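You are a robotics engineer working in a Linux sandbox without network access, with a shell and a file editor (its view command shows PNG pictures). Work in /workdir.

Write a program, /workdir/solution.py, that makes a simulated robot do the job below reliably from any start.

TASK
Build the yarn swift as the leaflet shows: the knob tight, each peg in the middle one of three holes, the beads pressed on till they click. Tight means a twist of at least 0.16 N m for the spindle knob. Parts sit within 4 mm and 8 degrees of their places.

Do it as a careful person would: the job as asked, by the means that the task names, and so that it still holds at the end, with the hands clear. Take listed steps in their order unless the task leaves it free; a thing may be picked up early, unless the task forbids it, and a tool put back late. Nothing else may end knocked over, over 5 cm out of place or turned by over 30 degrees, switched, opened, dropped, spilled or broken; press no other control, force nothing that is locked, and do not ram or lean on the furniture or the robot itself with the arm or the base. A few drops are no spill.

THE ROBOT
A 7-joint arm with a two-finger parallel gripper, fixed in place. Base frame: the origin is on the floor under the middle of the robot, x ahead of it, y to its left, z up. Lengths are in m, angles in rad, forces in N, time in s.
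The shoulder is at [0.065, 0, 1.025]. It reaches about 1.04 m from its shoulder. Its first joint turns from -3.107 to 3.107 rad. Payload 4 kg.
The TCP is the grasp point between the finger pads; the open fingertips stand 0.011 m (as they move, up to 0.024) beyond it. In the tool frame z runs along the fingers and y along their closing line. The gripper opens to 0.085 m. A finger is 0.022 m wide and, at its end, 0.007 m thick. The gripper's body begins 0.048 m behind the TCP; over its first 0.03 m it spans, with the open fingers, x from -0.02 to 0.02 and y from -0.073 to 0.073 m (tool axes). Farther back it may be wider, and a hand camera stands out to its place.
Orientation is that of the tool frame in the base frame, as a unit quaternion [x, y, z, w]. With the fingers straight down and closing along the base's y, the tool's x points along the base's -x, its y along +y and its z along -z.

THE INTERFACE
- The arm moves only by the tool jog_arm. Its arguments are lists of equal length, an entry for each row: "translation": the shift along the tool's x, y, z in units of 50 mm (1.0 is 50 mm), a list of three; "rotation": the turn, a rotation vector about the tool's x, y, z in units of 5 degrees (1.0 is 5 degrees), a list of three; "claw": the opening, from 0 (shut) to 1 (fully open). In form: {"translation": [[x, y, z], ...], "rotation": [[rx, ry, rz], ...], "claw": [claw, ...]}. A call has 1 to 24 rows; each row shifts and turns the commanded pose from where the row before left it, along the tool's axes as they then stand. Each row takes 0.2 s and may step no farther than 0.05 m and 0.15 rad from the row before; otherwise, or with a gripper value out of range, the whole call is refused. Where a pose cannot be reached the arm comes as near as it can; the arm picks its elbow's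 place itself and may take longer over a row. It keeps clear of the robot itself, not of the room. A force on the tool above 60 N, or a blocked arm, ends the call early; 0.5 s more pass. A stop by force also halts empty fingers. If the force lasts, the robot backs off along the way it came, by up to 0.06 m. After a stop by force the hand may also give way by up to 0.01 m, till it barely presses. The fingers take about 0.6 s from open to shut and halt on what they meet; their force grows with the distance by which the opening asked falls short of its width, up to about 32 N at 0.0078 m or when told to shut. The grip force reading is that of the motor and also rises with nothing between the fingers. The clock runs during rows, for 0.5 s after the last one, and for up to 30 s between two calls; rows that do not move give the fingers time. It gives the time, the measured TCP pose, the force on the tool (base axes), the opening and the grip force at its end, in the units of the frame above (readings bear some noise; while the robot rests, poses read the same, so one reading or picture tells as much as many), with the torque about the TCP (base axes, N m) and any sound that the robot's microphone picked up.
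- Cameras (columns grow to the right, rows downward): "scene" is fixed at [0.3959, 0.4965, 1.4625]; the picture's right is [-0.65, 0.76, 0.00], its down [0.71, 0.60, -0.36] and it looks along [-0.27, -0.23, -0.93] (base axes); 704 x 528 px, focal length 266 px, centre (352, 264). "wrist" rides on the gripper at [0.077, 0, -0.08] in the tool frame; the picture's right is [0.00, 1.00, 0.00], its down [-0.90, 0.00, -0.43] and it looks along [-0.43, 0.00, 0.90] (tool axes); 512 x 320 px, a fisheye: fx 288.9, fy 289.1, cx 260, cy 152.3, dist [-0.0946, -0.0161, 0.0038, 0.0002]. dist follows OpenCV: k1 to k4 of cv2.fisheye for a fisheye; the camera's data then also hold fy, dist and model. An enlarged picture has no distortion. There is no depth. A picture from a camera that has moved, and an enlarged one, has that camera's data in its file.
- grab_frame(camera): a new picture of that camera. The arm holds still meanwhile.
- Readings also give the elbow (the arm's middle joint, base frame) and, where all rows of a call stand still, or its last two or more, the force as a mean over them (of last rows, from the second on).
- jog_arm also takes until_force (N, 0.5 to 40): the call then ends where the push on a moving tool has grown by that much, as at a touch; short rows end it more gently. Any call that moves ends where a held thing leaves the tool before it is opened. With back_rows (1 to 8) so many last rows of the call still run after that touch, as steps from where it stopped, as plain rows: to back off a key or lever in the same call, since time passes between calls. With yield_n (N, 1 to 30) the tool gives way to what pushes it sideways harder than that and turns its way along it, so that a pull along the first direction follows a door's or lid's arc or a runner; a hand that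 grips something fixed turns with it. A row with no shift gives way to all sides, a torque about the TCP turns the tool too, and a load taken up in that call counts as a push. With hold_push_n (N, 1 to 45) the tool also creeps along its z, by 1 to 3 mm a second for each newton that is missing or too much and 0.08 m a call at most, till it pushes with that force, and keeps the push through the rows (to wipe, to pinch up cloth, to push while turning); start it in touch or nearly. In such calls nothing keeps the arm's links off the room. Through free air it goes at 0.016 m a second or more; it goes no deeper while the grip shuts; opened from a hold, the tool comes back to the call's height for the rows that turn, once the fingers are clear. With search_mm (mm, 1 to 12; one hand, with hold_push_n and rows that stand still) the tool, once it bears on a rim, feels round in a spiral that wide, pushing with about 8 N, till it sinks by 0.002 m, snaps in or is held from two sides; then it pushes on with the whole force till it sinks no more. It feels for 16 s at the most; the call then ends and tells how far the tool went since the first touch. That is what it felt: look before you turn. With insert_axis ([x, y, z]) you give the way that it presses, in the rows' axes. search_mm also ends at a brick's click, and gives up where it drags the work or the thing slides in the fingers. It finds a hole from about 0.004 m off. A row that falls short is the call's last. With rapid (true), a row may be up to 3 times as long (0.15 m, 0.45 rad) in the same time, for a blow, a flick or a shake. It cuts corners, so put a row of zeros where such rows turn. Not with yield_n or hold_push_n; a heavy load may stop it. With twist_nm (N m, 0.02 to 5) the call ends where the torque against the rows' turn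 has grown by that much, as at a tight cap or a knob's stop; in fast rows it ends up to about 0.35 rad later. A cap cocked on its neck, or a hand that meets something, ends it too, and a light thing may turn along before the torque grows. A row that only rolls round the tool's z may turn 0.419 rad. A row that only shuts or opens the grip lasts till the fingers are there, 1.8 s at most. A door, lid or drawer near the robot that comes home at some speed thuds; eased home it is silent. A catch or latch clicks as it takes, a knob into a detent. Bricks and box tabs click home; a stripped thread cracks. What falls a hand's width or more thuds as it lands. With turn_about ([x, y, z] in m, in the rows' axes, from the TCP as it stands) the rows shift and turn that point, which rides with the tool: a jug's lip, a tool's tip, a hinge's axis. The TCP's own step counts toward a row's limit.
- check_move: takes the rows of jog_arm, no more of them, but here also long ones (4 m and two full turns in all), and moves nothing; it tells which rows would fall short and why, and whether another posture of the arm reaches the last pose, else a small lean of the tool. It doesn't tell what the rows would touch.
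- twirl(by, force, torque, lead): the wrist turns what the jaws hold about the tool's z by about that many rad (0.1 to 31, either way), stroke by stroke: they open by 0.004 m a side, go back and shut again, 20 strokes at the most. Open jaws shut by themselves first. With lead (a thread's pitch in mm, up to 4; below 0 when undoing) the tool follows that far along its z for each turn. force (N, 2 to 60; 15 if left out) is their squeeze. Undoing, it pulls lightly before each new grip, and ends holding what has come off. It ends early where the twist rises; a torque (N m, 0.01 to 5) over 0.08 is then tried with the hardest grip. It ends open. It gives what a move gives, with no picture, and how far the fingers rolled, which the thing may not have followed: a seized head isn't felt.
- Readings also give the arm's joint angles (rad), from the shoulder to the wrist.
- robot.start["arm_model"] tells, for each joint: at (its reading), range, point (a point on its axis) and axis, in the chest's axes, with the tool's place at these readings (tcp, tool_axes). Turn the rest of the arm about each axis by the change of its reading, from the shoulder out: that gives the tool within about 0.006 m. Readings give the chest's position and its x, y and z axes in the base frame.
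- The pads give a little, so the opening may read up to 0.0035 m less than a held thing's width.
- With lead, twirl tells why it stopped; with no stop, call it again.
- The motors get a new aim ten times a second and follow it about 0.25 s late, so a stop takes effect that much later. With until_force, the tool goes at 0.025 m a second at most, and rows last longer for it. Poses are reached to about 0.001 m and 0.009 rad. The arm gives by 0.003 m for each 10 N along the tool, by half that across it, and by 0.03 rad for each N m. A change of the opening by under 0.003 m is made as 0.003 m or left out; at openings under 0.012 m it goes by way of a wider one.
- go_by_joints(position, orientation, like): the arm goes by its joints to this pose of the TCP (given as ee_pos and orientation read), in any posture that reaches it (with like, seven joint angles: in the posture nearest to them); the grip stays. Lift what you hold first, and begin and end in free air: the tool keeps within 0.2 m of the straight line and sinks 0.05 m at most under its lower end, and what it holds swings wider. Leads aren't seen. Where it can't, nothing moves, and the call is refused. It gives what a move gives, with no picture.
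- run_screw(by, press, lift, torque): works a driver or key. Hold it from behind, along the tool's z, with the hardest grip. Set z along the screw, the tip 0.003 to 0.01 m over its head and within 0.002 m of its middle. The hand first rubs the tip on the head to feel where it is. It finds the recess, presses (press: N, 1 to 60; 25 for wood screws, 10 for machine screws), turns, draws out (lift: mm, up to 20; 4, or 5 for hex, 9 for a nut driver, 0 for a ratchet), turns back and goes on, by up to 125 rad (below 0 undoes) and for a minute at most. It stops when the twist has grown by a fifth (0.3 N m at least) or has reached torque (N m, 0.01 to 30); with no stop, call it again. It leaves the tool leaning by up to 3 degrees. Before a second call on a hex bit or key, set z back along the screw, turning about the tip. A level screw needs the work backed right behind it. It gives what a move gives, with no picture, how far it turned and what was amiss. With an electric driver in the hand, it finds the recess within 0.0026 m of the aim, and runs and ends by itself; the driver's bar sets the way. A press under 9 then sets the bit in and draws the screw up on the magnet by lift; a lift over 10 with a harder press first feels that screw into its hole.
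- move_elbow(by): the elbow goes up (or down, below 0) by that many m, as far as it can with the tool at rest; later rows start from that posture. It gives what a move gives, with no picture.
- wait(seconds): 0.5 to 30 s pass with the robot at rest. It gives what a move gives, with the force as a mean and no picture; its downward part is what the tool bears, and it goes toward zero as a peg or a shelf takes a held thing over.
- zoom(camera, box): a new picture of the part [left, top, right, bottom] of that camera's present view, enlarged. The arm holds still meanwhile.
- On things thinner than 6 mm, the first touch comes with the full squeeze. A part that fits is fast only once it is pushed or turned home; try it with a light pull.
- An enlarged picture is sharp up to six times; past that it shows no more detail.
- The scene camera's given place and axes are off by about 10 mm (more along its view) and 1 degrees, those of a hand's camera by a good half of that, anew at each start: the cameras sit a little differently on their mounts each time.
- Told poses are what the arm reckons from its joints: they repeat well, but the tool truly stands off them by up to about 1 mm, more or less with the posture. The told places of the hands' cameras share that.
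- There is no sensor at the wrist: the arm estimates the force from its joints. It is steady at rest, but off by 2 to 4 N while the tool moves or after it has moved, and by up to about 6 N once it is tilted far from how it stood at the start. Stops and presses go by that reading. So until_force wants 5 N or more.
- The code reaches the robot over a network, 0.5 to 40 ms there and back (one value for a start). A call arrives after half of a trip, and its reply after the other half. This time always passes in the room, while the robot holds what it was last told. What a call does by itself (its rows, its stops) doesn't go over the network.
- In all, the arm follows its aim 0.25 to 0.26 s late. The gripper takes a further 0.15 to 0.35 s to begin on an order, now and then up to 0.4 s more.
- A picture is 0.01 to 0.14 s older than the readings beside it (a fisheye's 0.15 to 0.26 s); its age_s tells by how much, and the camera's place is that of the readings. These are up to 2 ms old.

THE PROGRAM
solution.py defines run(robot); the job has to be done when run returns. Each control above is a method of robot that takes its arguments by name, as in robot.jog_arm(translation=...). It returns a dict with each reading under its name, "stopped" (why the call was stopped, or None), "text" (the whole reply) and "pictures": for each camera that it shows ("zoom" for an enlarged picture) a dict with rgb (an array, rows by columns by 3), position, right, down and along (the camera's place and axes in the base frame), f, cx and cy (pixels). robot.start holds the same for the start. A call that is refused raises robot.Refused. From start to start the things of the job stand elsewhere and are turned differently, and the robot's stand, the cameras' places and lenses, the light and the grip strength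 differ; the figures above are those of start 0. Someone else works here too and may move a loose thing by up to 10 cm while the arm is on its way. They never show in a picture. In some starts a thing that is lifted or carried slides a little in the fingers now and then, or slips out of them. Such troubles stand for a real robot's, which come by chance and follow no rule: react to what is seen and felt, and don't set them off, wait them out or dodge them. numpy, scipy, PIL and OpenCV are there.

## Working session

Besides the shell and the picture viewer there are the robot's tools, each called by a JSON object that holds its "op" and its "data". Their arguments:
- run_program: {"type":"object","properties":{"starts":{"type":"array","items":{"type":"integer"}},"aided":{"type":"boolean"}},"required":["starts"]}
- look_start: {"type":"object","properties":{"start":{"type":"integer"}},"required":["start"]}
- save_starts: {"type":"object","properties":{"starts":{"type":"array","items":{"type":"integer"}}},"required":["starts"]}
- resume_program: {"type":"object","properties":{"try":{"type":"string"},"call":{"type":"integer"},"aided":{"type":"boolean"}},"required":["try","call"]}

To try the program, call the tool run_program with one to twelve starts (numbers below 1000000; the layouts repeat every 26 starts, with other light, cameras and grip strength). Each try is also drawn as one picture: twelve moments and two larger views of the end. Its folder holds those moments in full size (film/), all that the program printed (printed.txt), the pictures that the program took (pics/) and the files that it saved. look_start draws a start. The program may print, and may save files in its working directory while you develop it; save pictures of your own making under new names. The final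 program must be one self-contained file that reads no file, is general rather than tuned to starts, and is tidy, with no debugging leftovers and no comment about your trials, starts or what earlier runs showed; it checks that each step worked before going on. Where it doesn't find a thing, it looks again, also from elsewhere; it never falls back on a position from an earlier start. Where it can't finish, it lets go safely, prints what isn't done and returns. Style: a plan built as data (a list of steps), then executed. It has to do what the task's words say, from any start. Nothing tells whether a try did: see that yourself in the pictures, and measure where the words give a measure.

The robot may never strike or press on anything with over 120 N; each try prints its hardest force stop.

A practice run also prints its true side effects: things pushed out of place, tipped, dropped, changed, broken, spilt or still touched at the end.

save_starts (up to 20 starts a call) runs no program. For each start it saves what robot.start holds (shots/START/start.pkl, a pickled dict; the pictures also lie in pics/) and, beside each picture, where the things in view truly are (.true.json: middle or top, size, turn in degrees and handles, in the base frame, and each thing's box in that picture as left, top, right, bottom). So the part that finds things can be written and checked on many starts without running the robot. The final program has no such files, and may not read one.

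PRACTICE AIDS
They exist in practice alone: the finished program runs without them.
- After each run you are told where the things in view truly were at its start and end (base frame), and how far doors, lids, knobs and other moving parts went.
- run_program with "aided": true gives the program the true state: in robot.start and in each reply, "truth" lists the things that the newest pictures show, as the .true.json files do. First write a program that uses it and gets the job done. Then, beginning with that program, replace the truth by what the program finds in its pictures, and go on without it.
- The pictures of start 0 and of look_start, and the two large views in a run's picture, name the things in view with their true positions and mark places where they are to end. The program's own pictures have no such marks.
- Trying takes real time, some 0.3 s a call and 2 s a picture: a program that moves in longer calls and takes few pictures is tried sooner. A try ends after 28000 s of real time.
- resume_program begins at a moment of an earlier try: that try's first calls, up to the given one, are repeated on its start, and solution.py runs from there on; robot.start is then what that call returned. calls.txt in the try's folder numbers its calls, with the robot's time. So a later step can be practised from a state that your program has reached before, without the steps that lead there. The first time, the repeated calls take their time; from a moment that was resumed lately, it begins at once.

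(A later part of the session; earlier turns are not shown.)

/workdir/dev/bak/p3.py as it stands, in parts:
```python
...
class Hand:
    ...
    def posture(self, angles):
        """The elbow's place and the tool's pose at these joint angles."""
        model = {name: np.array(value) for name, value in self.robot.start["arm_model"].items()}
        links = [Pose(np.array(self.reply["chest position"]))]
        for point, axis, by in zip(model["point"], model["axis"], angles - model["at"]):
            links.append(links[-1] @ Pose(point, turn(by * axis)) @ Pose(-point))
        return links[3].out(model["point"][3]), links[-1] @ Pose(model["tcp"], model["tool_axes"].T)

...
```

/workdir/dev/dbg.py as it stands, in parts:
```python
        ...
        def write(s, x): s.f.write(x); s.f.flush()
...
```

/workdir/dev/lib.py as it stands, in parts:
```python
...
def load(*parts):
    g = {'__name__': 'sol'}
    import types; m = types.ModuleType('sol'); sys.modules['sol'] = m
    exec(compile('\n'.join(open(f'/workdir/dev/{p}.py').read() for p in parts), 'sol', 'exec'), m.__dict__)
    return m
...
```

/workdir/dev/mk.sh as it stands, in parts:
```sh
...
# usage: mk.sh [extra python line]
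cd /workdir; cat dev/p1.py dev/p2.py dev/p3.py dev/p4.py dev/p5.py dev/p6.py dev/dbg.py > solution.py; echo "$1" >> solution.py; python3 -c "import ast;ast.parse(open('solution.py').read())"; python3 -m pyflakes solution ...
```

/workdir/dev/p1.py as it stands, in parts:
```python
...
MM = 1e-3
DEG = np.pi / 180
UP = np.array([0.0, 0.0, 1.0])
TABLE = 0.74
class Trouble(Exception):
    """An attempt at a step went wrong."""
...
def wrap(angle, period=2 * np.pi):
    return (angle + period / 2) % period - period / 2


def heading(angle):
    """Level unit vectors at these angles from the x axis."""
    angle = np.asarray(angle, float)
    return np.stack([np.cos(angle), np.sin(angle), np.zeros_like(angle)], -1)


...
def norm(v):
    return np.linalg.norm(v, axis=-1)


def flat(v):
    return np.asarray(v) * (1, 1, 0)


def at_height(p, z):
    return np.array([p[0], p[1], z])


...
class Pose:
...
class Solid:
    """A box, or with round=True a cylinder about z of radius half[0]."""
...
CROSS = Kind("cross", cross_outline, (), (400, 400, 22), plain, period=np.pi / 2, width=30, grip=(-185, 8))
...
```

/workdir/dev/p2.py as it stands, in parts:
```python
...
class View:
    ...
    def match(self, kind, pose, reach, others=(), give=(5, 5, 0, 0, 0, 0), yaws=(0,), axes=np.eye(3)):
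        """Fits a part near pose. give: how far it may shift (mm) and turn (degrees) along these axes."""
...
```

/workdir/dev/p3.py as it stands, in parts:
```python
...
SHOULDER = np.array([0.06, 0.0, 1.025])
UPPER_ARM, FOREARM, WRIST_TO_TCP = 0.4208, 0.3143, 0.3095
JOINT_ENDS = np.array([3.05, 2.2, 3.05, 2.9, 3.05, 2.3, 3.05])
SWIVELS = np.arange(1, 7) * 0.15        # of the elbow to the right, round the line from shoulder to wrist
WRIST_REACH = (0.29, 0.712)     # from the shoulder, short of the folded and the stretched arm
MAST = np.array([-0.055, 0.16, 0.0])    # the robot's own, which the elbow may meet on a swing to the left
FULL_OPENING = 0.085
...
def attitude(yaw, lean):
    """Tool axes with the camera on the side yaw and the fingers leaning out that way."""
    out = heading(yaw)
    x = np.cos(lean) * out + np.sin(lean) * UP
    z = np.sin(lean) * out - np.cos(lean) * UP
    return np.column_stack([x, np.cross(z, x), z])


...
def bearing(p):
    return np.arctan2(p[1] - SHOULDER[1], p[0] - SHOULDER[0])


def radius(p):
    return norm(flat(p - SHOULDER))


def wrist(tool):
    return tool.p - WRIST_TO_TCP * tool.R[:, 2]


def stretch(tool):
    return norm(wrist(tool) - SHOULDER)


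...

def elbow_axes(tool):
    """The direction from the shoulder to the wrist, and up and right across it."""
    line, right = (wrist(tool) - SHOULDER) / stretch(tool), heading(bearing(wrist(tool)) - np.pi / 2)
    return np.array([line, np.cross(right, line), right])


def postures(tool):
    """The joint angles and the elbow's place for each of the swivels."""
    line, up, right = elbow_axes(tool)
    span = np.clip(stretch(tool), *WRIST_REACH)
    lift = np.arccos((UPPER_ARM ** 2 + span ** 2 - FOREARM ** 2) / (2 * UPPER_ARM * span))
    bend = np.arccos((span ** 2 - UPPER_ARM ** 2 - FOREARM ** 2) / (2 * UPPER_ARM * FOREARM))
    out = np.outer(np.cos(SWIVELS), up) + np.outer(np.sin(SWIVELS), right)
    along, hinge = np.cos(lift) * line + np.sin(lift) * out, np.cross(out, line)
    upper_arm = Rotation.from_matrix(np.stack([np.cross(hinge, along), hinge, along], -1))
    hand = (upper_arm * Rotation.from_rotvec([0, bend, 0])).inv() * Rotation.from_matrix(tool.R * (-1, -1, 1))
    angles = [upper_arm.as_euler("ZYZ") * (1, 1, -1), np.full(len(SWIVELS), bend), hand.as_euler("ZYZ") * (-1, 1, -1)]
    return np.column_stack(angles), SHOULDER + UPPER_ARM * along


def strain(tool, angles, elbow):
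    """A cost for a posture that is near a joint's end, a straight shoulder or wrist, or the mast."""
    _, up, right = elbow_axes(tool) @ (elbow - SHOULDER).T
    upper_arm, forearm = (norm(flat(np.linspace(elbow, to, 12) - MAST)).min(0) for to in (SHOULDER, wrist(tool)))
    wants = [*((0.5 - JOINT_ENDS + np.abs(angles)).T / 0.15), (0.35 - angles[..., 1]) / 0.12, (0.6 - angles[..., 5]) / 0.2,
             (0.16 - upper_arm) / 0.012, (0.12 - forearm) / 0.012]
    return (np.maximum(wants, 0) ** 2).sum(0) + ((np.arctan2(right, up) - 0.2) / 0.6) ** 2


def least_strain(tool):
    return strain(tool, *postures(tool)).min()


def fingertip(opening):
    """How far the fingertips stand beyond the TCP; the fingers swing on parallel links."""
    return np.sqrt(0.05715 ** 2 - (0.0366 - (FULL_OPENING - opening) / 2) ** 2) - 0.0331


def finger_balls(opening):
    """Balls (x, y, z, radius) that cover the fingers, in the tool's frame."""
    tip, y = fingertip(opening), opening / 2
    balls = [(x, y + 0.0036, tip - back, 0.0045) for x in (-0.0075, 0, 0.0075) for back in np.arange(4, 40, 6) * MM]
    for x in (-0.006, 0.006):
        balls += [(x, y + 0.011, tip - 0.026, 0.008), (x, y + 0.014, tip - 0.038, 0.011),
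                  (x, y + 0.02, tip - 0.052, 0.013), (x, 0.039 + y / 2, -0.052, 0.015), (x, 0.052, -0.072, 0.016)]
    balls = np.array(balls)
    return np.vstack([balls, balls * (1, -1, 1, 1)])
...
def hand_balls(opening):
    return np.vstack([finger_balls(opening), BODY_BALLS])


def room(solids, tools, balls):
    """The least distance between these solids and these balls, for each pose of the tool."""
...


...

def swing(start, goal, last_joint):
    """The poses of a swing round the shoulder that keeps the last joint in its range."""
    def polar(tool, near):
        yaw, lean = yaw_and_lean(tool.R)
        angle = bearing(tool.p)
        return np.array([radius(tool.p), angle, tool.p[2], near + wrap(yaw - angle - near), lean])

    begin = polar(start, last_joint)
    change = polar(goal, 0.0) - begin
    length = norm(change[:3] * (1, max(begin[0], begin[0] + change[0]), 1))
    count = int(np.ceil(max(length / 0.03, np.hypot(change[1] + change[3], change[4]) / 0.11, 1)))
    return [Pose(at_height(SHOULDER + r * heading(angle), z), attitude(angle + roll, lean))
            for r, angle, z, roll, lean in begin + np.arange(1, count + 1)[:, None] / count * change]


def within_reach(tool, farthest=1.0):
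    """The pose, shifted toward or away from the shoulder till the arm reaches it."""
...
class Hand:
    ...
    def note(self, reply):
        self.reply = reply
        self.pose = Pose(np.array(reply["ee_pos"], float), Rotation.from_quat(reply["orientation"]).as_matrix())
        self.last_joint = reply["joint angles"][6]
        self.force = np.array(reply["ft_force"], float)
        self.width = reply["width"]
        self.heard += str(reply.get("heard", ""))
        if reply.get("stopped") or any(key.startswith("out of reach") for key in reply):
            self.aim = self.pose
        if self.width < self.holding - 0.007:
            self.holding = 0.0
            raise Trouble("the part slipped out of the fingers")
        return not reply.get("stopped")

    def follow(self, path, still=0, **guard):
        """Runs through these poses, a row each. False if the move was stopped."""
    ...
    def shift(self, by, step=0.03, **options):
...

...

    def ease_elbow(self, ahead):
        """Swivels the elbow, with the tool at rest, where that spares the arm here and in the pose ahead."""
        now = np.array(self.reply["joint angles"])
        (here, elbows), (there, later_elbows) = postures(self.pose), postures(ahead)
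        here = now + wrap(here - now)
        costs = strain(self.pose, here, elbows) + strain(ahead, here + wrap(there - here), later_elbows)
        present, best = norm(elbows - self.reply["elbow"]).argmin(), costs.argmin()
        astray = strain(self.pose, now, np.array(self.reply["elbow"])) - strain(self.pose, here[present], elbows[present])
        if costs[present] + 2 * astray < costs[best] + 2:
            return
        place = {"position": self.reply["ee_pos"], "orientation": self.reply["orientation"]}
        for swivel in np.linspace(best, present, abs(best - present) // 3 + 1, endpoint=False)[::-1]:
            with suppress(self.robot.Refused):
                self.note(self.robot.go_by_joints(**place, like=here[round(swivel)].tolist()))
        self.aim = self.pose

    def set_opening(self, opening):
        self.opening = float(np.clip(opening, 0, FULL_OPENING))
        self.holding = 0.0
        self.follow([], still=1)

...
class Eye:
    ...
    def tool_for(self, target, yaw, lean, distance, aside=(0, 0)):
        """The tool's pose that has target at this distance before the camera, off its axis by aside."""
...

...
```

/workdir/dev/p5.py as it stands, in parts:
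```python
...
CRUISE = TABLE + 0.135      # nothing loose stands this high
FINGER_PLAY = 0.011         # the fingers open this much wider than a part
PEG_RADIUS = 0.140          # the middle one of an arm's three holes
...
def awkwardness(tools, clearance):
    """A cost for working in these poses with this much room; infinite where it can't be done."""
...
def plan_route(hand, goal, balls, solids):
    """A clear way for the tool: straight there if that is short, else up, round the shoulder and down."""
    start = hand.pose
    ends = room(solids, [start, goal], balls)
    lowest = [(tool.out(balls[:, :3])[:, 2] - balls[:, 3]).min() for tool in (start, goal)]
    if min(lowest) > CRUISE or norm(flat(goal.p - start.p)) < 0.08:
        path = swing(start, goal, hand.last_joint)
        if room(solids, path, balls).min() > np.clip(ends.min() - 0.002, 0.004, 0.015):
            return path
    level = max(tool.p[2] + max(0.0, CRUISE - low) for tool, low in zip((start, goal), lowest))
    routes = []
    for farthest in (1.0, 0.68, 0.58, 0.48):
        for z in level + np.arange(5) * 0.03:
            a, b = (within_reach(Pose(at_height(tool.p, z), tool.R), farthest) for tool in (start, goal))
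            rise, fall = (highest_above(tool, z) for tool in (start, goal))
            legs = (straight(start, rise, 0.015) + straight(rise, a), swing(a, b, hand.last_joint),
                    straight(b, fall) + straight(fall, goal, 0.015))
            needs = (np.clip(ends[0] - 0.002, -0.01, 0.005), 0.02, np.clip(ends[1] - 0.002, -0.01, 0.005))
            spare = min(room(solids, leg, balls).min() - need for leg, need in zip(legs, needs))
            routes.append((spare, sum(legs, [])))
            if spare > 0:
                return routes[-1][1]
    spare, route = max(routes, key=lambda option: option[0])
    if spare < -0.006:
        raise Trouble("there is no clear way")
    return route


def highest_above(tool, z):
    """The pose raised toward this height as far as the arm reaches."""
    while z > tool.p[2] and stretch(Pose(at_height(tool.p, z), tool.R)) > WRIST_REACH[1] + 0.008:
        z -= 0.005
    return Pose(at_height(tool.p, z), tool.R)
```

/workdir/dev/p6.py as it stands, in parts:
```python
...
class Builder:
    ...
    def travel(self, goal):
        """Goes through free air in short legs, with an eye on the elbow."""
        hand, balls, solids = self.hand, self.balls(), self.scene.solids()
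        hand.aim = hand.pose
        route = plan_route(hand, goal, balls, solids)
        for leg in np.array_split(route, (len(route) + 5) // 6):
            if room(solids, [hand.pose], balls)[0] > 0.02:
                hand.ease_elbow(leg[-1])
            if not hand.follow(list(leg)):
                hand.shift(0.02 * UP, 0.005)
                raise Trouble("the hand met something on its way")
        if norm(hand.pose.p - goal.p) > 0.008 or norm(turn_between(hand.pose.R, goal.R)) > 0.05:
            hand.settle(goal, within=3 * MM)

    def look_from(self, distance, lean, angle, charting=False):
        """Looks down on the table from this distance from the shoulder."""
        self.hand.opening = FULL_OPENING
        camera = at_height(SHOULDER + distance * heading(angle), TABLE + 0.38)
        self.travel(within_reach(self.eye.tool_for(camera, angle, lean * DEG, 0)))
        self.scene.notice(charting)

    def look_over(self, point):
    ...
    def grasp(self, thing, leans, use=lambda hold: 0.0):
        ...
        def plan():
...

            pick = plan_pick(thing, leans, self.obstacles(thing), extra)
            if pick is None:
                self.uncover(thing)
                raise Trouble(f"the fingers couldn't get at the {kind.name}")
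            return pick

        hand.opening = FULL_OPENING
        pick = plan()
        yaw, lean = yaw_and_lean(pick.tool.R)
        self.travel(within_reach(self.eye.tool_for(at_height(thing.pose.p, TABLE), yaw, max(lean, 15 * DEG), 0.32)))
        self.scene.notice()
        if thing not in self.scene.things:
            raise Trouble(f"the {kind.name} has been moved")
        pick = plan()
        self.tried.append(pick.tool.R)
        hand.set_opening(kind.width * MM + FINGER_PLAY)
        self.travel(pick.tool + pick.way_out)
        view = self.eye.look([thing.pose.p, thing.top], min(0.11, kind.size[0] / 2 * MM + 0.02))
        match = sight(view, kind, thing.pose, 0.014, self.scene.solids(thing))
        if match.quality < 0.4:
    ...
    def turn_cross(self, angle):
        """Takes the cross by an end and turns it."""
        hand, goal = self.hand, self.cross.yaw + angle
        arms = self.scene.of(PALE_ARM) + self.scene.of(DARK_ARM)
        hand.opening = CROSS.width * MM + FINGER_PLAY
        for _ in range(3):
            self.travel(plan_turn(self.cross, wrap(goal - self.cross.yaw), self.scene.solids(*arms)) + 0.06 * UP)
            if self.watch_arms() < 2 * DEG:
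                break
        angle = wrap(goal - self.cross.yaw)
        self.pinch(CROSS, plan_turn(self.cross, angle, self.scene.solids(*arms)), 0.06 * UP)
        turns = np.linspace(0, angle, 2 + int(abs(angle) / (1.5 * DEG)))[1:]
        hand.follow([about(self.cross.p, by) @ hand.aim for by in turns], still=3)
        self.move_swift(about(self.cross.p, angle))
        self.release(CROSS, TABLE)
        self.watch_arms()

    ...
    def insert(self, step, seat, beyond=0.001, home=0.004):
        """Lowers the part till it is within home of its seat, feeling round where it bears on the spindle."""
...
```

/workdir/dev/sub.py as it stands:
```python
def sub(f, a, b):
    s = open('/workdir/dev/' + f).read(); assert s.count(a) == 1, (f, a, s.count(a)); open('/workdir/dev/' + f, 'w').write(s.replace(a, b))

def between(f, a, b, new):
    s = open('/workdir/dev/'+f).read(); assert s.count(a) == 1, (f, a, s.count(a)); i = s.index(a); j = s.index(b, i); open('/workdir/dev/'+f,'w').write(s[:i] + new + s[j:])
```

View /workdir/runs/031_start2/film.png

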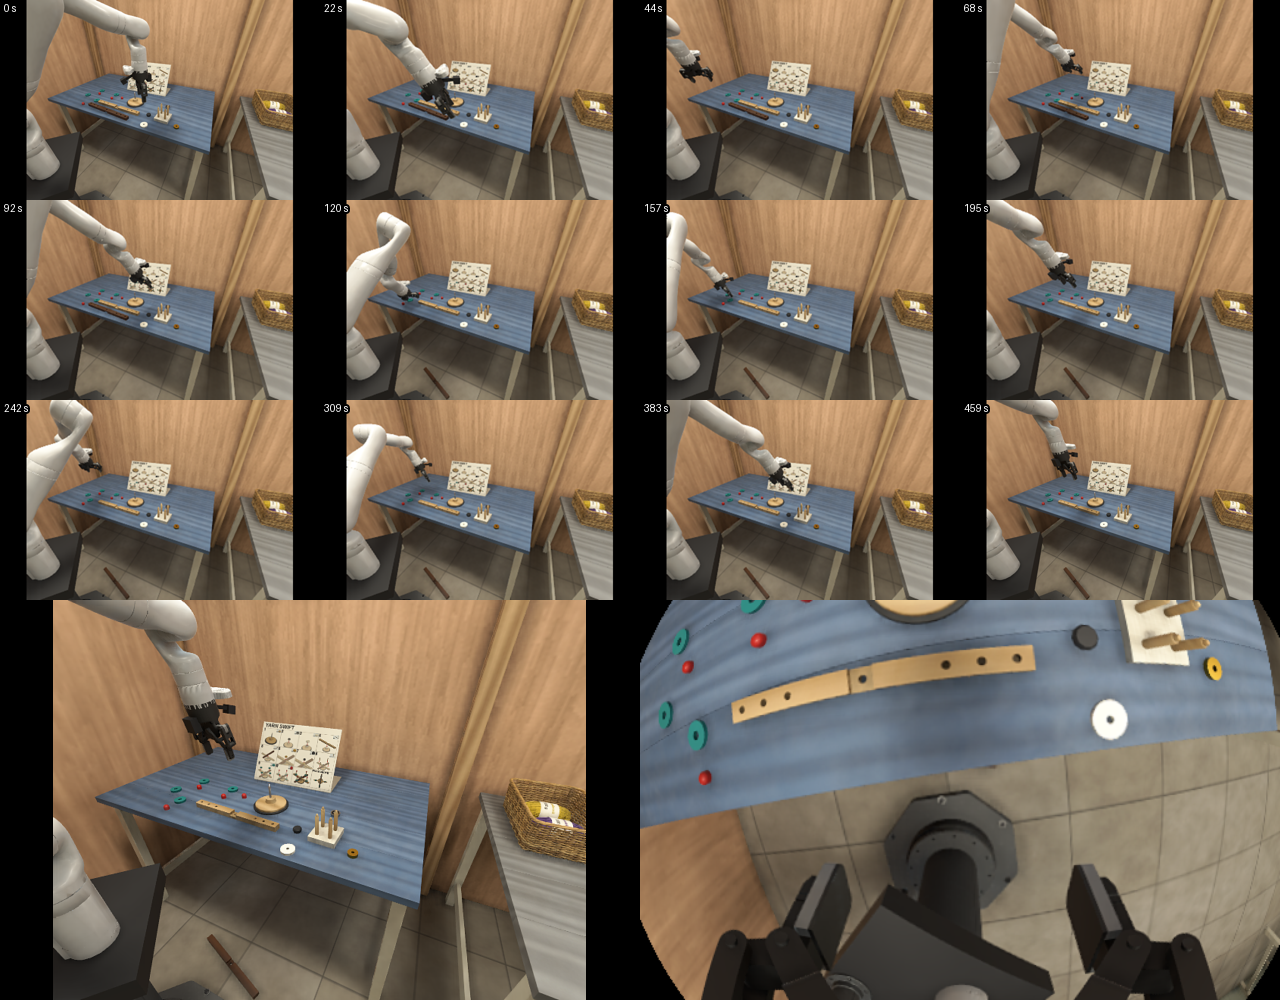

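```bash
cd /workdir && sed -n '140,170p' runs/031_start2/log.txt | grep -v "   v" | cut -c1-190; awk '$2>108 && $2<124' runs/031_start2/calls.txt | tr '\n' ';'
```

```text
   t100.5 [231.2 551.8  59.3] F [ 0.4 -0.9 -0.3] w85.3 el [ 244  233 1321] q [ 0.9  0.8 -0.5  1.8  1.3  0.4 -1.1]  
   t101.5 [231.6 551.6  59.8] F [ 0.7 -0.8 -0.8] w85.3 el [ 244  233 1321] q [ 0.9  0.8 -0.5  1.8  1.3  0.4 -1.1]  
   t102.9 [160.1 553.7  79.1] F [ 0.3 -1.5 -1.1] w85.3 el [ 197  241 1341] q [ 1.1  0.7 -0.5  1.9  1.2  0.4 -1.2]  
   t104.0 [160.2 553.7  79.1] F [-0.3 -0.9  0.4] w85.3 el [ 199  241 1341] q [ 1.1  0.7 -0.5  1.9  1.2  0.4 -1.2]  
   t105.9 [159.7 553.6 148.5] F [ 0.7  0.2 -2.2] w85.3 el [ 209  197 1365] q [ 1.   0.6 -0.7  1.8  1.   0.6 -1. ]  
   t107.7 [293.9 512.3 148.6] F [ 0.8 -0.3  0.8] w85.3 el [ 285  134 1354] q [ 0.6  0.7 -0.8  1.8  0.9  0.5 -0.6]  
   t109.2 [292.8 512.7  78.5] F [ 0.  -0.5  0.4] w85.3 el [ 280  180 1334] q [ 0.7  0.8 -0.6  1.9  1.1  0.3 -0.8]  
   t110.2 [293.1 512.6  78.6] F [-0.2 -0.7  0.3] w85.3 el [ 280  180 1334] q [ 0.7  0.8 -0.6  1.9  1.1  0.3 -0.8]  
   t112.8 [227.8 534.8  66.1] F [ 0.9  0.  -1.2] w85.3 el [  13  306 1310] q [ 1.7  0.8  0.7  2.2  0.6 -0.6 -0.9]  
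   t113.8 [227.2 534.8  65.6] F [ 1.2  0.  -1. ] w85.3 el [  14  307 1309] q [ 1.7  0.8  0.7  2.2  0.6 -0.6 -0.9]  
   t120.5 [227.1 534.9  65.5] F [ 0.8 -0.2  0.9] w85.3 el [ 296  219 1295] q [ 0.8  0.9 -0.7  2.2  2.5  0.7 -2.2]  {'heard': 'thud, thud'}
   t122.1 [227.1 534.9  65.7] F [ 0.1 -0.1 -0.5] w85.3 el [ 357  200 1245] q [ 0.6  1.  -1.   2.2  2.3  0.8 -2. ]  
   t124.1 [246.5 552.8  74.6] F [-1.  -0.9 -0.1] w85.3 el [ 221  232 1335] q [ 1.   0.7 -0.1  1.8  2.3 -0.4 -1.5]  
   t134.1 [246.5 552.5  74.7] F [ 0.6 -1.3 -0.9] w85.3 el [ 249  216 1330] q [ 0.9  0.8 -0.3  1.8 -0.7  0.3  1.4]  
   t135.8 [263.2 567.8  80.5] F [-0.1 -1.1  0.4] w85.3 el [ 239  266 1297] q [ 1.   0.9 -0.1  1.3 -0.3  0.9  1.6]  
   t136.8 [263.2 568.   81. ] F [-0.2 -1.1  0.5] w85.3 el [ 239  266 1297] q [ 1.   0.9 -0.1  1.3 -0.3  0.9  1.6]  
125 109.2 s jog_arm;126 110.2 s wait;127 110.2 s zoom;128 112.8 s jog_arm;129 113.8 s wait;130 113.9 s zoom;131 120.5 s go_by_joints;132 122.1 s go_by_joints;
```

```bash
cd /workdir && cat > dev/gbj.py <<'EOF'
import sys, re, glob, numpy as np
for d in sorted(glob.glob(f'/workdir/runs/{sys.argv[1]}_start*')):
    calls = [l.split() for l in open(d+'/calls.txt')]
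    T = {c[1] for c in calls if c[3]=='go_by_joints'}
    prev=None; step=''; n=0; neg=0; tot=0
    for l in open(d+'/log.txt'):
        if l.startswith('=='): step=l[3:22]
        m = re.match(r'\s+t([\d.]+) \[([^]]*)\].* q \[([^]]*)\]', l)
        if not m: continue
        q=np.array(m[3].split(),float); p=np.array(m[2].split(),float); tot+=1; neg+=q[5]<0 or q[1]<0
        if m[1] in T and prev is not None:
            n+=1
            if np.abs(q-prev[1]).max()>0.85: print('   ',step, m[1], 'dt%.1f'%(float(m[1])-prev[0]), p.round(), prev[1], q)
        prev=(float(m[1]),q)
    print(d[-11:], n, 'swivels; off-branch readings', neg, 'of', tot)
EOF
python3 dev/gbj.py 031
```

```text
    calibrate the hand  94.5 dt9.8 [235. 510.  72.] [ 0.9  0.7 -0.1  1.9  2.  -0.4 -1.2] [ 0.8  0.7 -0.3  1.9 -0.9  0.3  1.7]
    brass collar on the 471.1 dt4.1 [359. 429. 163.] [ 0.4  0.5 -0.5  2.1 -0.   0.1  0.4] [ 0.2  0.6 -0.8  2.1  1.2  0.2 -0.7]
    disc 2 over its peg 960.8 dt3.2 [161. 658. 207.] [ 1.7  0.6  0.4  1.5 -0.1  0.6 -0.3] [ 1.2  0.7 -0.4  1.4  0.8  0.7 -0.9]
    bead 2, clicked on  1173.6 dt2.9 [145. 572. 212.] [ 1.5  0.5  0.1  1.7  0.1  0.6 -0.2] [ 1.   0.6 -0.8  1.7  0.8  0.7 -0.8]
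    hand clear  t=1390
 1393.1 dt3.2 [374. 313. 309.] [ 0.3  0.2 -0.2  1.7 -0.4  1.1  1.4] [-0.3  0.4 -1.1  1.7 -0.   1.   1. ]
/031_start0 35 swivels; off-branch readings 1 of 777
    calibrate the hand  5.2 dt3.4 [127. 420. 279.] [ 1.3  0.3  0.   1.6 -0.2  1.2  1.4] [ 0.6  0.4 -1.   1.6  0.3  1.2  1. ]
    calibrate the hand  94.1 dt3.6 [ 73. 611.  71.] [ 0.8  1.2 -1.2  1.6  1.2  0.6 -0.1] [ 1.   0.9 -0.6  1.7  0.2  0.3  0.7]
    disc 3 over its peg 1008.5 dt4.5 [222. 768. 201.] [ 1.7  0.9  0.5  1.2 -0.2  0.5 -0.3] [ 1.2  0.9 -0.5  1.1  1.1  0.7 -1.1]
    disc 4 over its peg 1059.5 dt3.0 [362. 521. 204.] [ 1.   0.4 -0.1  1.9  0.7  0.  -0.7] [ 0.5  0.6 -0.8  1.9  1.6  0.4 -1.4]
/031_start1 25 swivels; off-branch readings 0 of 759
    calibrate the hand  120.5 dt6.7 [227. 535.  66.] [ 1.7  0.8  0.7  2.2  0.6 -0.6 -0.9] [ 0.8  0.9 -0.7  2.2  2.5  0.7 -2.2]
    calibrate the hand  134.1 dt10.0 [246. 552.  75.] [ 1.   0.7 -0.1  1.8  2.3 -0.4 -1.5] [ 0.9  0.8 -0.3  1.8 -0.7  0.3  1.4]
    calibrate the hand  280.6 dt6.2 [379. 586.  66.] [ 1.2  0.8  0.2  1.8  0.5 -0.3 -0.5] [ 0.7  0.9 -0.6  1.8  2.2  0.5 -2. ]
    calibrate the hand  293.3 dt9.1 [402. 599.  74.] [ 1.   0.9  0.2  1.4  2.2 -0.7 -1.7] [ 0.8  0.9 -0.2  1.4 -0.4  0.6  1.1]
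    find the parts  t=3 318.2 dt3.6 [161. 458. 261.] [ 1.2  0.2 -0.3  1.9  0.3  0.7 -0.6] [ 0.6  0.4 -1.2  1.9  0.8  0.9 -1. ]
/031_start2 19 swivels; off-branch readings 6 of 305
    calibrate the hand  7.4 dt3.7 [451. -98. 299.] [ 0.1  0.3  0.2  1.6  0.1  1.3 -1.7] [-0.8  0.4 -0.9  1.6  0.5  1.4 -2.1]
    calibrate the hand  99.8 dt3.4 [377. 375.  77.] [ 0.2  0.7 -0.7  1.9  0.5  0.4  0.5] [ 0.5  0.6 -0.2  2.  -0.5  0.4  1.3]
    calibrate the hand  119.5 dt3.1 [345. 432.  77.] [ 1.4  0.7  0.5  1.8 -0.4  0.6 -0.2] [ 0.9  0.7 -0.2  1.8  0.5  0.6 -1. ]
    find the parts  t=1 137.9 dt3.1 [203. 426. 274.] [ 1.3  0.2 -0.1  1.8  0.4  1.  -1.1] [ 0.6  0.4 -1.1  1.7  0.8  1.2 -1.4]
    disc 3 over its peg 1037.6 dt4.1 [336. 390. 210.] [ 1.2  0.2  0.3  2.1  0.2  0.3 -0.3] [ 0.2  0.4 -1.1  2.1  1.1  0.6 -1.2]
    bead 2, clicked on  1283.6 dt3.7 [465. 296. 302.] [ 0.5  0.2 -0.   1.7 -0.3  0.8  0.7] [-0.3  0.4 -1.1  1.7  0.3  0.8  0.1]
    peg 2 in its middle 1338.9 dt3.4 [694.  86.  80.] [ 0.3  0.8  0.2  1.6 -0.1  0.4 -0.2] [-0.   0.8 -0.4  1.5  0.8  0.5 -0.9]
/031_start3 29 swivels; off-branch readings 6 of 761
    calibrate the hand  9.7 dt4.2 [495. -31. 281.] [ 0.4  0.3  0.3  1.7  0.2  1.1 -1.3] [-0.6  0.5 -1.1  1.6  0.7  1.3 -1.8]
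    calibrate the hand  111.0 dt7.5 [341. 471.  72.] [ 0.5  0.7 -0.4  1.9  2.6 -0.2 -1.7] [ 0.4  0.8 -0.7  1.9  0.3  0.2  0.6]
    ball bearing on the 405.2 dt5.6 [670.  -3.  59.] [ 0.2  0.8  0.3  1.7 -0.2  0.2 -0.2] [-0.3  0.9 -0.6  1.7  1.3  0.6 -1.4]
    brass collar on the 629.7 dt3.5 [361. 359. 214.] [ 1.   0.2  0.   2.   0.4  0.5 -0.8] [ 0.2  0.4 -1.   2.   1.   0.8 -1.3]
    bead 2, clicked on  1379.7 dt3.2 [178. 516. 212.] [ 1.5  0.4  0.1  1.8  0.3  0.5 -0.6] [ 0.8  0.5 -0.9  1.8  0.9  0.8 -1.1]
    bead 2, clicked on  1546.3 dt4.5 [358. 644. 219.] [ 1.6  0.7  0.6  1.4  0.   0.5 -0.7] [ 1.1  0.7 -0.4  1.4  1.1  0.8 -1.4]
/031_start5 36 swivels; off-branch readings 1 of 836
    calibrate the hand  5.1 dt3.3 [136. 420. 277.] [ 1.3  0.3  0.   1.6 -0.2  1.2  1.4] [ 0.6  0.5 -1.   1.6  0.3  1.2  1. ]
    calibrate the hand  105.7 dt3.7 [324. 572.  71.] [ 0.4  1.2 -1.2  1.6  1.2  0.7 -0. ] [ 0.6  0.9 -0.6  1.6  0.2  0.4  0.7]
    peg 2 in its middle 782.8 dt3.8 [537.  85. 205.] [ 0.4  0.3  0.2  2.   0.1  0.4 -0.3] [-0.5  0.5 -1.   2.   1.   0.6 -1.1]
    bead 2, clicked on  1233.0 dt4.0 [231. 601. 195.] [ 1.6  0.5  0.3  1.7  0.1  0.3 -0.4] [ 0.9  0.6 -0.7  1.7  1.2  0.6 -1.3]
    bead 4, clicked on  1354.5 dt3.8 [320. 414. 196.] [ 1.3  0.3  0.2  2.2  0.9  0.2 -1.1] [ 0.4  0.5 -1.   2.1  1.4  0.6 -1.6]
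    bead 4, clicked on  1377.0 dt3.3 [446. 388. 217.] [-0.   0.5 -0.9  1.9  0.5  0.3  0.1] [ 0.3  0.4 -0.4  1.9 -0.5  0.3  0.9]
/031_start6 31 swivels; off-branch readings 0 of 781
```

```bash
cd /workdir && python3 - <<'EOF'
import sys, re; sys.path.insert(0,'dev')
from sub import sub, between
sub('p3.py', "SWIVELS = np.arange(1, 7) * 0.15        #", "SWIVELS = np.arange(-5, 10) * 0.1       #")
between('p3.py', "def elbow_axes(tool):", "def fingertip(opening):", '''def postures(tool):
    """The joint angles that reach this pose: a row for each swivel and each way to bend the wrist."""
    line, right = (wrist(tool) - SHOULDER) / stretch(tool), heading(bearing(wrist(tool)) - np.pi / 2)
    span = np.clip(stretch(tool), 0.2, UPPER_ARM + FOREARM - MM)
    lift = np.arccos((UPPER_ARM ** 2 + span ** 2 - FOREARM ** 2) / (2 * UPPER_ARM * span))
    bend = np.arccos((span ** 2 - UPPER_ARM ** 2 - FOREARM ** 2) / (2 * UPPER_ARM * FOREARM))
    out = np.outer(np.cos(SWIVELS), np.cross(right, line)) + np.outer(np.sin(SWIVELS), right)
    along, hinge = np.cos(lift) * line + np.sin(lift) * out, np.cross(out, line)
    upper_arm = Rotation.from_matrix(np.stack([np.cross(hinge, along), hinge, along], -1))
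    hand = (upper_arm * Rotation.from_rotvec([0, bend, 0])).inv() * Rotation.from_matrix(tool.R * (-1, -1, 1))
    angles = np.column_stack([upper_arm.as_euler("ZYZ"), np.full(len(SWIVELS), bend), hand.as_euler("ZYZ")])
    other_way = angles * (1, 1, 1, 1, 1, -1, 1) + np.pi * np.array([0, 0, 0, 0, 1, 0, 1])
    return wrap(np.vstack([angles, other_way]) * JOINT_SENSES)


def links(angles):
    """The places of the elbow and the wrist and the tool's axes, for each row of joint angles."""
    angles = angles * JOINT_SENSES
    upper_arm = Rotation.from_euler("ZYZ", angles[:, :3])
    forearm = upper_arm * Rotation.from_euler("Y", angles[:, 3:4])
    elbow = SHOULDER + upper_arm.apply(UPPER_ARM * UP)
    axes = (forearm * Rotation.from_euler("ZYZ", angles[:, 4:])).as_matrix() * (-1, -1, 1)
    return elbow, elbow + forearm.apply(FOREARM * UP), axes


def strain(angles):
    """A cost for each posture that is near a joint's end, a straight shoulder or wrist, or the mast."""
    elbow, end, _ = links(angles)
    to_the_right = np.cross(elbow - SHOULDER, end - SHOULDER)[:, 2] / radius(end)
    upper_arm, forearm = (norm(flat(np.linspace(elbow, to, 12) - MAST)).min(0) for to in (SHOULDER, end))
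    wants = [*((0.5 - JOINT_ENDS + np.abs(angles)).T / 0.15), (0.35 - angles[:, 1]) / 0.12,
             (0.6 - np.abs(angles[:, 5])) / 0.25, (0.16 - upper_arm) / 0.012, (0.12 - forearm) / 0.012]
    return (np.maximum(wants, 0) ** 2).sum(0) + ((to_the_right - 0.07) / 0.18) ** 2


def least_strain(tool):
    return strain(postures(tool)).min()


''')
sub('p3.py', "JOINT_ENDS = ", "JOINT_SENSES = np.array([1, 1, -1, 1, -1, 1, -1])\nJOINT_ENDS = ")
between('p3.py', "    def ease_elbow(self, ahead):", "    def set_opening", '''    def hop(self, tool, angles):
        """Goes by the joints to this pose, in this posture. False if the move was stopped."""
        try:
            reply = self.robot.go_by_joints(position=tool.p.tolist(), like=angles.tolist(),
                                            orientation=Rotation.from_matrix(tool.R).as_quat().tolist())
        except self.robot.Refused:
            return self.line(tool)
        self.aim = tool
        return self.note(reply)

''')
sub('p3.py', '''        self.last_joint = reply["joint angles"][6]
''', '''        self.angles = np.array(reply["joint angles"], float)
''')
sub('p3.py', '''def swing(start, goal, last_joint):
    """The poses of a swing round the shoulder that keeps the last joint in its range."""''', '''def swing(start, goal, angles):
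    """The poses of a swing round the shoulder that keeps the wrist, now at these joint angles, from winding up."""''')
sub('p3.py', "polar(start, last_joint)", "polar(start, angles[4] + angles[6])")
s = open('dev/p5.py').read().replace('hand.last_joint', 'hand.angles'); open('dev/p5.py','w').write(s)
sub('p5.py', '''def highest_above(tool, z):''', '''def plan_postures(angles, route):
    """The smoothest and least strained postures along a route, from these joint angles on."""
    costs, paths = np.zeros(1), angles[None, None]
    for tool in route:
        options = postures(tool)
        totals = costs + 4 * ((options[:, None] - paths[:, -1]) ** 2).sum(-1)
        costs = totals.min(1) + strain(options) * (3 if tool is route[-1] else 0.3)
        paths = np.concatenate([paths[totals.argmin(1)], options[:, None]], 1)
    return paths[costs.argmin(), 1:]


def plan_hop(hand, route, slack):
    """How many poses of a route one move by the joints can cover within their slack, and its last posture."""
    path = plan_postures(hand.angles, route)
    corners = np.array([(0, 0, 0), (0.08, 0, -0.1), (0, 0.07, 0), (0, -0.07, 0)])
    marks = np.array([tool.out(corners) for tool in (hand.pose, *route)])
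    for count in range(len(route), 0, -1):
        angles = np.linspace(hand.angles, path[count - 1], 2 * count + 1)
        _, end, axes = links(angles)
        misses = end[:, None] + (corners + WRIST_TO_TCP * UP) @ axes.transpose(0, 2, 1)
        misses -= (marks[np.arange(2 * count + 1) // 2] + marks[np.arange(1, 2 * count + 2) // 2]) / 2
        misses -= np.linspace(misses[0], misses[-1], len(misses))
        if (np.all(norm(misses[1:]).max(1) < np.repeat(slack[:count], 2)) and np.ptp(angles, axis=0).max() < 1.5
                and strain(angles).max() < strain(np.vstack([hand.angles, path[:count]])).max() + 5):
            return count, path[count - 1]
    return 0, None


def highest_above(tool, z):''')
between('p6.py', '''        """Goes through free air in short legs''', "        if norm(hand.pose.p - goal.p) > 0.008", '''        """Goes through free air, by the joints wherever their way keeps close to the route."""
        hand, balls, solids = self.hand, self.balls(), self.scene.solids()
        hand.aim = hand.pose
        route = plan_route(hand, goal, balls, solids)
        while route:
            slack = np.clip(0.4 * room([*solids, TABLETOP], route, balls), 0.003, 0.015)
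            count, angles = plan_hop(hand, route, slack)
            if not (hand.hop(route[count - 1], angles) if count else hand.follow(route[:2])):
                hand.shift(0.02 * UP, 0.005)
                raise Trouble("the hand met something on its way")
            route = route[count or 2:]
''')
sub('p5.py', "FINGER_PLAY = ", "TABLETOP = Solid(Pose(TABLE * UP), np.array([2, 2, 0.022]))    # with whatever may lie flat on it\nFINGER_PLAY = ")
sub('p6.py', '''        self.hand.opening = FULL_OPENING
        camera =''', '''        self.open_wide()
        camera =''')
sub('p6.py', '''        hand.opening = FULL_OPENING
        pick = plan()
''', '''        pick = plan()
''')
sub('p6.py', '''max(lean, 15 * DEG), 0.32)))
''', '''max(lean, 15 * DEG), 0.32)))
        self.open_wide()
''')
sub('p6.py', '''        hand.opening = CROSS.width * MM + FINGER_PLAY
''', '''        hand.set_opening(CROSS.width * MM + FINGER_PLAY)
''')
sub('p6.py', '''        self.open_wide()
        camera = at_height(SHOULDER + distance * heading(angle), TABLE + 0.38)
        self.travel(within_reach(self.eye.tool_for(camera, angle, lean * DEG, 0)))
''', '''        camera = at_height(SHOULDER + distance * heading(angle), TABLE + 0.38)
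        self.travel(within_reach(self.eye.tool_for(camera, angle, lean * DEG, 0)))
        self.open_wide()
''')
sub('p6.py', '''    def look_from(self''', '''    def open_wide(self):
        """Gets empty fingers out of the camera's way."""
        if not self.scene.held and self.hand.opening < FULL_OPENING:
            self.hand.set_opening(FULL_OPENING)

    def look_from(self''')
EOF
cat > dev/t16.py <<'EOF'
import sys; sys.path.insert(0,'/workdir/dev')
from lib import *
import re, time, types
S = load('p1','p2','p3','p4','p5')
from scipy.spatial.transform import Rotation
d = pickle.load(open('/workdir/shots/3/start.pkl','rb'))
h = types.SimpleNamespace(pose=S.Pose(np.array(d['ee_pos']), Rotation.from_quat(d['orientation']).as_matrix()), angles=np.array(d['joint angles']))
e,w,a = S.links(h.angles[None]); print(e, d['elbow'], w + .3095*a[0,:,2], d['ee_pos'], a.round(2))
rng = np.random.default_rng(0); balls = S.hand_balls(.05); tot=[]; t=time.time()
for k in range(60):
    while True:
        b = rng.uniform(-10,100)*S.DEG; g = S.Pose(S.at_height(S.SHOULDER + rng.uniform(.33,.78)*S.heading(b), .74+rng.uniform(.07,.3)), S.attitude(b+rng.normal(0,.8), rng.uniform(0,50)*S.DEG))
        if np.isfinite(S.awkwardness([g], 1)): break
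    route = S.plan_route(h, g, balls, []); n=len(route); hops=[]; worst=0
    while route:
        slack = np.clip(0.4*S.room([S.TABLETOP], route, balls), .003, .015)
        c, q = S.plan_hop(h, route, slack); hops.append(c)
        if not c: q = S.plan_postures(h.angles, route)[:2][-1]; c=2
        h.pose = route[:c][-1]; h.angles = q; route = route[c:]; worst=max(worst, S.strain(q[None])[0])
    tot.append(len(hops))
    if k<12 or 0 in hops or worst>12: print(n, hops, h.angles.round(1), 'strain %.1f best %.1f worst %.1f' % (S.strain(h.angles[None])[0], S.least_strain(g), worst))
print(np.mean(tot), (time.time()-t)/60)
EOF
python3 dev/t16.py
```

```text
[[0.16 0.   1.43]] [0.16, -0.0009, 1.434] [[ 0.44 -0.12  1.06]] [0.4445, -0.1173, 1.0577] [[[-1. -0.  0.]
  [-0.  1.  0.]
  [-0.  0. -1.]]]
39 [14, 14, 9, 2] [ 1.3  0.6 -0.9  1.8  1.5  1.1 -1.9] strain 0.3 best 0.2 worst 0.3
35 [12, 15, 8] [-0.1  0.9 -0.5  1.   0.3  1.   0.2] strain 0.0 best 0.0 worst 0.0
14 [6, 7, 1] [-1.6  0.4 -1.7  2.3  0.8  0.5 -0.5] strain 0.6 best 0.6 worst 0.6
23 [13, 8, 2] [ 0.5  0.9 -0.6  0.8  0.8  1.1 -0.7] strain 0.0 best 0.0 worst 0.1
34 [2, 9, 9, 8, 6] [ 0.3  0.9 -1.2  2.   1.3  0.6 -0.6] strain 0.7 best 0.7 worst 0.7
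29 [7, 5, 2, 13, 2] [-0.2  0.5 -0.7  1.5  0.2  1.   0.5] strain 0.0 best 0.0 worst 0.3
10 [10] [ 0.1  0.5 -0.9  1.9  0.2  0.7  0.5] strain 0.0 best 0.0 worst 0.0
14 [9, 5] [ 0.6  0.6 -0.7  1.7 -0.4  1.1  2. ] strain 0.0 best 0.0 worst 0.1
11 [9, 2] [ 0.3  0.3 -1.2  1.8  0.2  0.9  0.3] strain 0.0 best 0.0 worst 0.1
25 [21, 4] [-0.2  0.6 -0.6  1.3  0.4  1.3 -1.3] strain 0.0 best 0.0 worst 0.0
24 [2, 10, 9, 3] [ 0.1  0.6 -0.8  2.1  1.1  0.6 -1.5] strain 0.1 best 0.1 worst 0.1
30 [9, 6, 13, 2] [ 0.3  0.4 -1.   1.7  0.3  1.2  0.2] strain 0.0 best 0.0 worst 0.1
3.0 0.039398026466369626
```

```bash
cd /workdir && f(){ sed 's/ el \[.*q \[[^]]*\]//' | cut -c1-150; }; awk '/^== bead 1/{p=1} p' runs/031_start5/log.txt | f | awk '/== bead 1/{c=1} {print}' | sed -n '17,112p'
```

```text
   t1323.4 [210.6 553.2 216. ] F [ 0.  -2.3  2.1] w21.6  
   t1325.3 [361.5 555.4 216.2] F [-0.8 -1.7  1.8] w21.6  
   t1327.3 [361.2 555.3 216.1] F [-0.2 -1.8 -0.3] w21.6  
   t1329.2 [361.4 555.1 216.4] F [ 0.4 -1.5  0. ] w21.6  
   t1331.1 [519.4 516.7 216.4] F [ 0.4 -1.5  1.2] w21.6  
   t1332.9 [623.3 465.8 215.8] F [-0.8 -1.6  2.5] w21.6  
   t1333.9 [623.1 465.9 216. ] F [-0.8 -1.7  2.5] w21.6  
   v145 cross q0.68 n314 at [484.  521.2  62. ] d [-1.46  0.54  0.  ] rot [ 0.    0.   -0.26]
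   t1335.0 [623.1 465.9 215.9] F [-0.8 -1.6  2.5] w21.6  
   v146 peg bead q0.93 n45 at [623.52 470.74 188.03] d [-0.04  0.2   0.13] rot [ 1.38 -0.8   0.01]
   v146 yarn peg q0.76 n72 at [624.05 510.15  66.79] d [-0.17 -1.32 -0.01] rot [-0.5   0.06  0.  ]
   t1336.7 [625.  506.7 208.7] F [ 0.1 -3.3  1.9] w21.6  
   t1338.0 [624.  504.9 199.8] F [ 0.6 -1.9  1.3] w21.6  
   t1339.8 [624.  505.2 186.7] F [ 1.  -2.1  3.9] w21.6  
   t1340.9 [623.9 505.  184.7] F [ 1.  -2.   4.7] w21.6  
   t1342.0 [624.2 505.1 184.4] F [ 0.9 -2.   5.6] w21.6  
   t1343.2 [623.9 505.7 184.2] F [ 1.1 -2.1  6.7] w21.6  
   t1344.3 [624.4 505.9 183.9] F [ 0.7 -2.1  7.2] w21.6  
   t1345.4 [624.2 505.4 183.6] F [ 1.1 -1.8  9. ] w21.6  
   t1346.6 [624.2 506.3 183.4] F [ 0.9 -1.9 10. ] w21.6  
   t1347.7 [624.2 506.1 183.2] F [ 0.9 -1.9 10.8] w21.6  
   t1348.8 [624.5 506.1 182.9] F [ 0.8 -1.9 11.8] w21.6  
   t1350.0 [625.  506.  182.5] F [ 1.  -1.9 13.1] w21.6  
   t1351.1 [625.6 506.  182.1] F [ 0.9 -2.  14.2] w21.6  
   t1352.2 [625.7 506.4 181.9] F [ 0.9 -2.1 15. ] w21.6  
   t1353.4 [626.  506.  181.6] F [ 0.9 -1.8 15.9] w21.6  
   t1354.5 [626.2 506.7 180.6] F [ 1.3 -1.9 16.8] w21.1  {'heard': 'snap'}
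   t1357.0 [625.4 506.5 181.5] F [ 1.7 -1.7 10.5] w21.6  
   t1359.4 [625.  505.8 182.5] F [ 2.  -1.4  4.5] w21.6  
   t1361.5 [624.3 505.7 186.5] F [ 1.6 -1.3  0.2] w21.6  
   t1362.9 [623.9 505.8 186.5] F [ 1.1 -1.   0. ] w32.8  
   t1364.8 [623.3 507.9 237.7] F [ 0.9 -2.1  2.5] w32.8  
   t1365.8 [623.6 507.6 237.6] F [ 0.7 -2.1  2.8] w32.8  
   v147 cross q0.70 n306 at [482.65 521.35  62.  ] d [-1.34  0.15  0.  ] rot [0.   0.   0.12]
   t1367.0 [623.6 507.6 237.6] F [ 0.8 -2.1  2.8] w32.8  
   v148 peg bead q0.98 n55 at [623.21 509.88 160.14] d [ 0.15 -0.13  1.36] rot [ 1.67 -0.48 -0.  ]
== bead 2, clicked on  t=1367
   t1369.8 [463.  549.1 229.7] F [ 0.3 -3.1  2. ] w85.1  
   t1371.7 [311.  549.8 220.6] F [ 0.7 -2.2  1.7] w85.1  
   t1373.4 [177.6 514.9 213.1] F [ 0.1 -1.4  1.9] w85.1  
   t1374.5 [177.3 515.  212.1] F [ 0.1 -1.6  2.4] w85.1  
   t1376.5 [177.3 515.  212.1] F [ 0.1 -1.6  2.4] w33.6  
   t1379.7 [177.6 515.5 212.2] F [-0.8 -2.6  0.8] w33.6  
   t1381.4 [198.2 546.9  87.5] F [ 0.  -3.4  2.2] w33.6  
   t1382.4 [198.3 546.8  87.9] F [ 0.1 -3.3  2.2] w33.6  
   v149 peg bead q0.95 n57 at [201.37 551.38   1.16] d [-0.06  0.02  1.16] rot [0. 0. 0.]
   t1384.3 [199.1 547.5  69.7] F [ 0.1 -2.1  2.6] w33.6  
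   t1387.0 [198.  547.1  27.2] F [ 0.6 -1.5  4.1] w33.6  
   t1388.1 [199.4 546.9  27.7] F [-0.1 -1.3  3.2] w33.6  
   t1389.3 [199.4 546.8  27.6] F [-0.1 -1.3  3.3] w22.1  
   t1391.0 [199.4 547.   60.9] F [-1.1 -1.2  1. ] w22.1  
   t1392.6 [199.1 547.3 131.5] F [-0.7 -1.8  0.7] w22.1  
   t1394.1 [198.9 547.9 201.5] F [-0.8 -2.4  0.7] w22.1  
   t1395.7 [269.8 579.3 214.9] F [-0.8 -1.4  1.6] w22.1  
   t1397.2 [402.7 610.5 215.2] F [-1.3 -1.6  2.3] w22.1  
   t1399.3 [403.1 610.4 215.7] F [-1.5 -1.1  0.8] w22.1  
   t1401.3 [402.9 610.3 215.6] F [ 0.  -1.2  1.3] w22.1  
   t1402.8 [490.4 614.6 215.1] F [-0.7 -2.3  1.3] w22.1  
   t1403.9 [490.4 614.7 214.9] F [-0.8 -2.4  1.1] w22.1  
   v150 cross q0.74 n176 at [481.93 521.    62.  ] d [-0.73 -0.35  0.  ] rot [ 0.    0.   -0.11]
   t1405.0 [490.4 614.7 215. ] F [-0.7 -2.5  1.1] w22.1  
   v151 peg bead q0.88 n49 at [490.5  619.52 186.87] d [-0.08  0.08 -0.53] rot [ 2.26 -0.68 -0.  ]
   v151 yarn peg q0.78 n72 at [493.11 660.51  66.79] d [-0.24  0.9  -0.02] rot [0.42 0.09 0.  ]
   t1406.6 [493.4 657.1 206.9] F [ 0.4 -3.2  2.4] w22.1  
   t1407.9 [493.1 656.5 200.8] F [ 0.8 -2.   2.8] w22.1  
   t1409.1 [494.3 656.2 200.7] F [ 0.4 -1.6  2.3] w22.1  
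   t1410.2 [493.1 656.4 200.6] F [ 1.  -1.6  2.1] w22.1  
   t1412.3 [493.4 656.6 185.9] F [ 0.6 -1.   4.6] w22.1  
   t1413.4 [493.5 657.  184.6] F [ 0.5 -0.9  5.9] w22.1  
   t1414.5 [493.6 657.1 184.2] F [ 0.5 -0.9  6.3] w22.1  
   t1415.7 [493.7 656.8 183.6] F [ 0.3 -0.8  8. ] w22.1  
   t1416.8 [493.3 657.7 183.6] F [ 0.5 -1.6  8.6] w22.1  
   t1418.0 [493.8 657.7 183.4] F [ 0.3 -1.5  9.5] w22.1  
   t1419.1 [493.8 657.9 183.1] F [ 0.4 -1.7 10.6] w22.1  
   t1420.2 [493.5 657.7 182.9] F [ 0.8 -1.1 11.5] w22.1  
   t1421.3 [493.9 657.9 182.8] F [ 0.5 -0.8 12.6] w22.1  
   t1422.5 [493.9 658.2 182.5] F [ 0.3 -1.1 13.6] w22.1  
   t1423.6 [493.9 658.  182.2] F [ 0.4 -0.8 15.2] w22.1  
   t1424.8 [493.8 658.2 182.1] F [ 0.5 -0.6 16.2] w22.1  
   t1425.9 [493.9 658.7 181.9] F [ 0.3 -0.9 17.1] w22.1  
   t1427.0 [494.2 659.1 181.5] F [ 0.2 -0.9 18.6] w22.1  
   t1428.2 [494.3 659.  181. ] F [ 0.  -1.  19.3] w22.1  
   t1429.3 [494.5 659.3 179.7] F [ 0.  -1.1 19.6] w22.1  
   t1430.4 [494.5 659.6 178.4] F [ 0.2 -1.  20.1] w22.1  
   t1431.6 [494.8 659.9 177.2] F [ 0.1 -1.2 19.9] w22.1  
   t1432.7 [494.5 659.4 174.2] F [ 0.1 -1.5 19.3] w22.1  
   t1433.8 [494.7 659.8 173.4] F [ 0.1 -1.5 19.6] w22.1  
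   t1435.0 [494.8 659.6 171.3] F [ 0.2 -1.3 19.2] w22.1  
   t1439.5 [493.2 657.5 174.1] F [ 0.3 -0.7  5.1] w22.1  
   t1443.4 [493.6 656.9 187.2] F [-1.  -1.5  0. ] w22.1  
   t1444.8 [493.8 656.7 188.3] F [-1.1 -1.4 -0.3] w22.1  
   t1447.3 [493.4 657.8 207.7] F [-0.5 -1.9  0.3] w22.1  
bead 2, clicked on: the peg bead doesn't click
== bead 2, clicked on  t=1447
   t1448.5 [478.8 617.  216. ] F [ 1.2 -1.3  1.5] w22.1  
   t1449.5 [479.  617.4 216. ] F [ 1.1 -1.5  1.8] w22.1  
```

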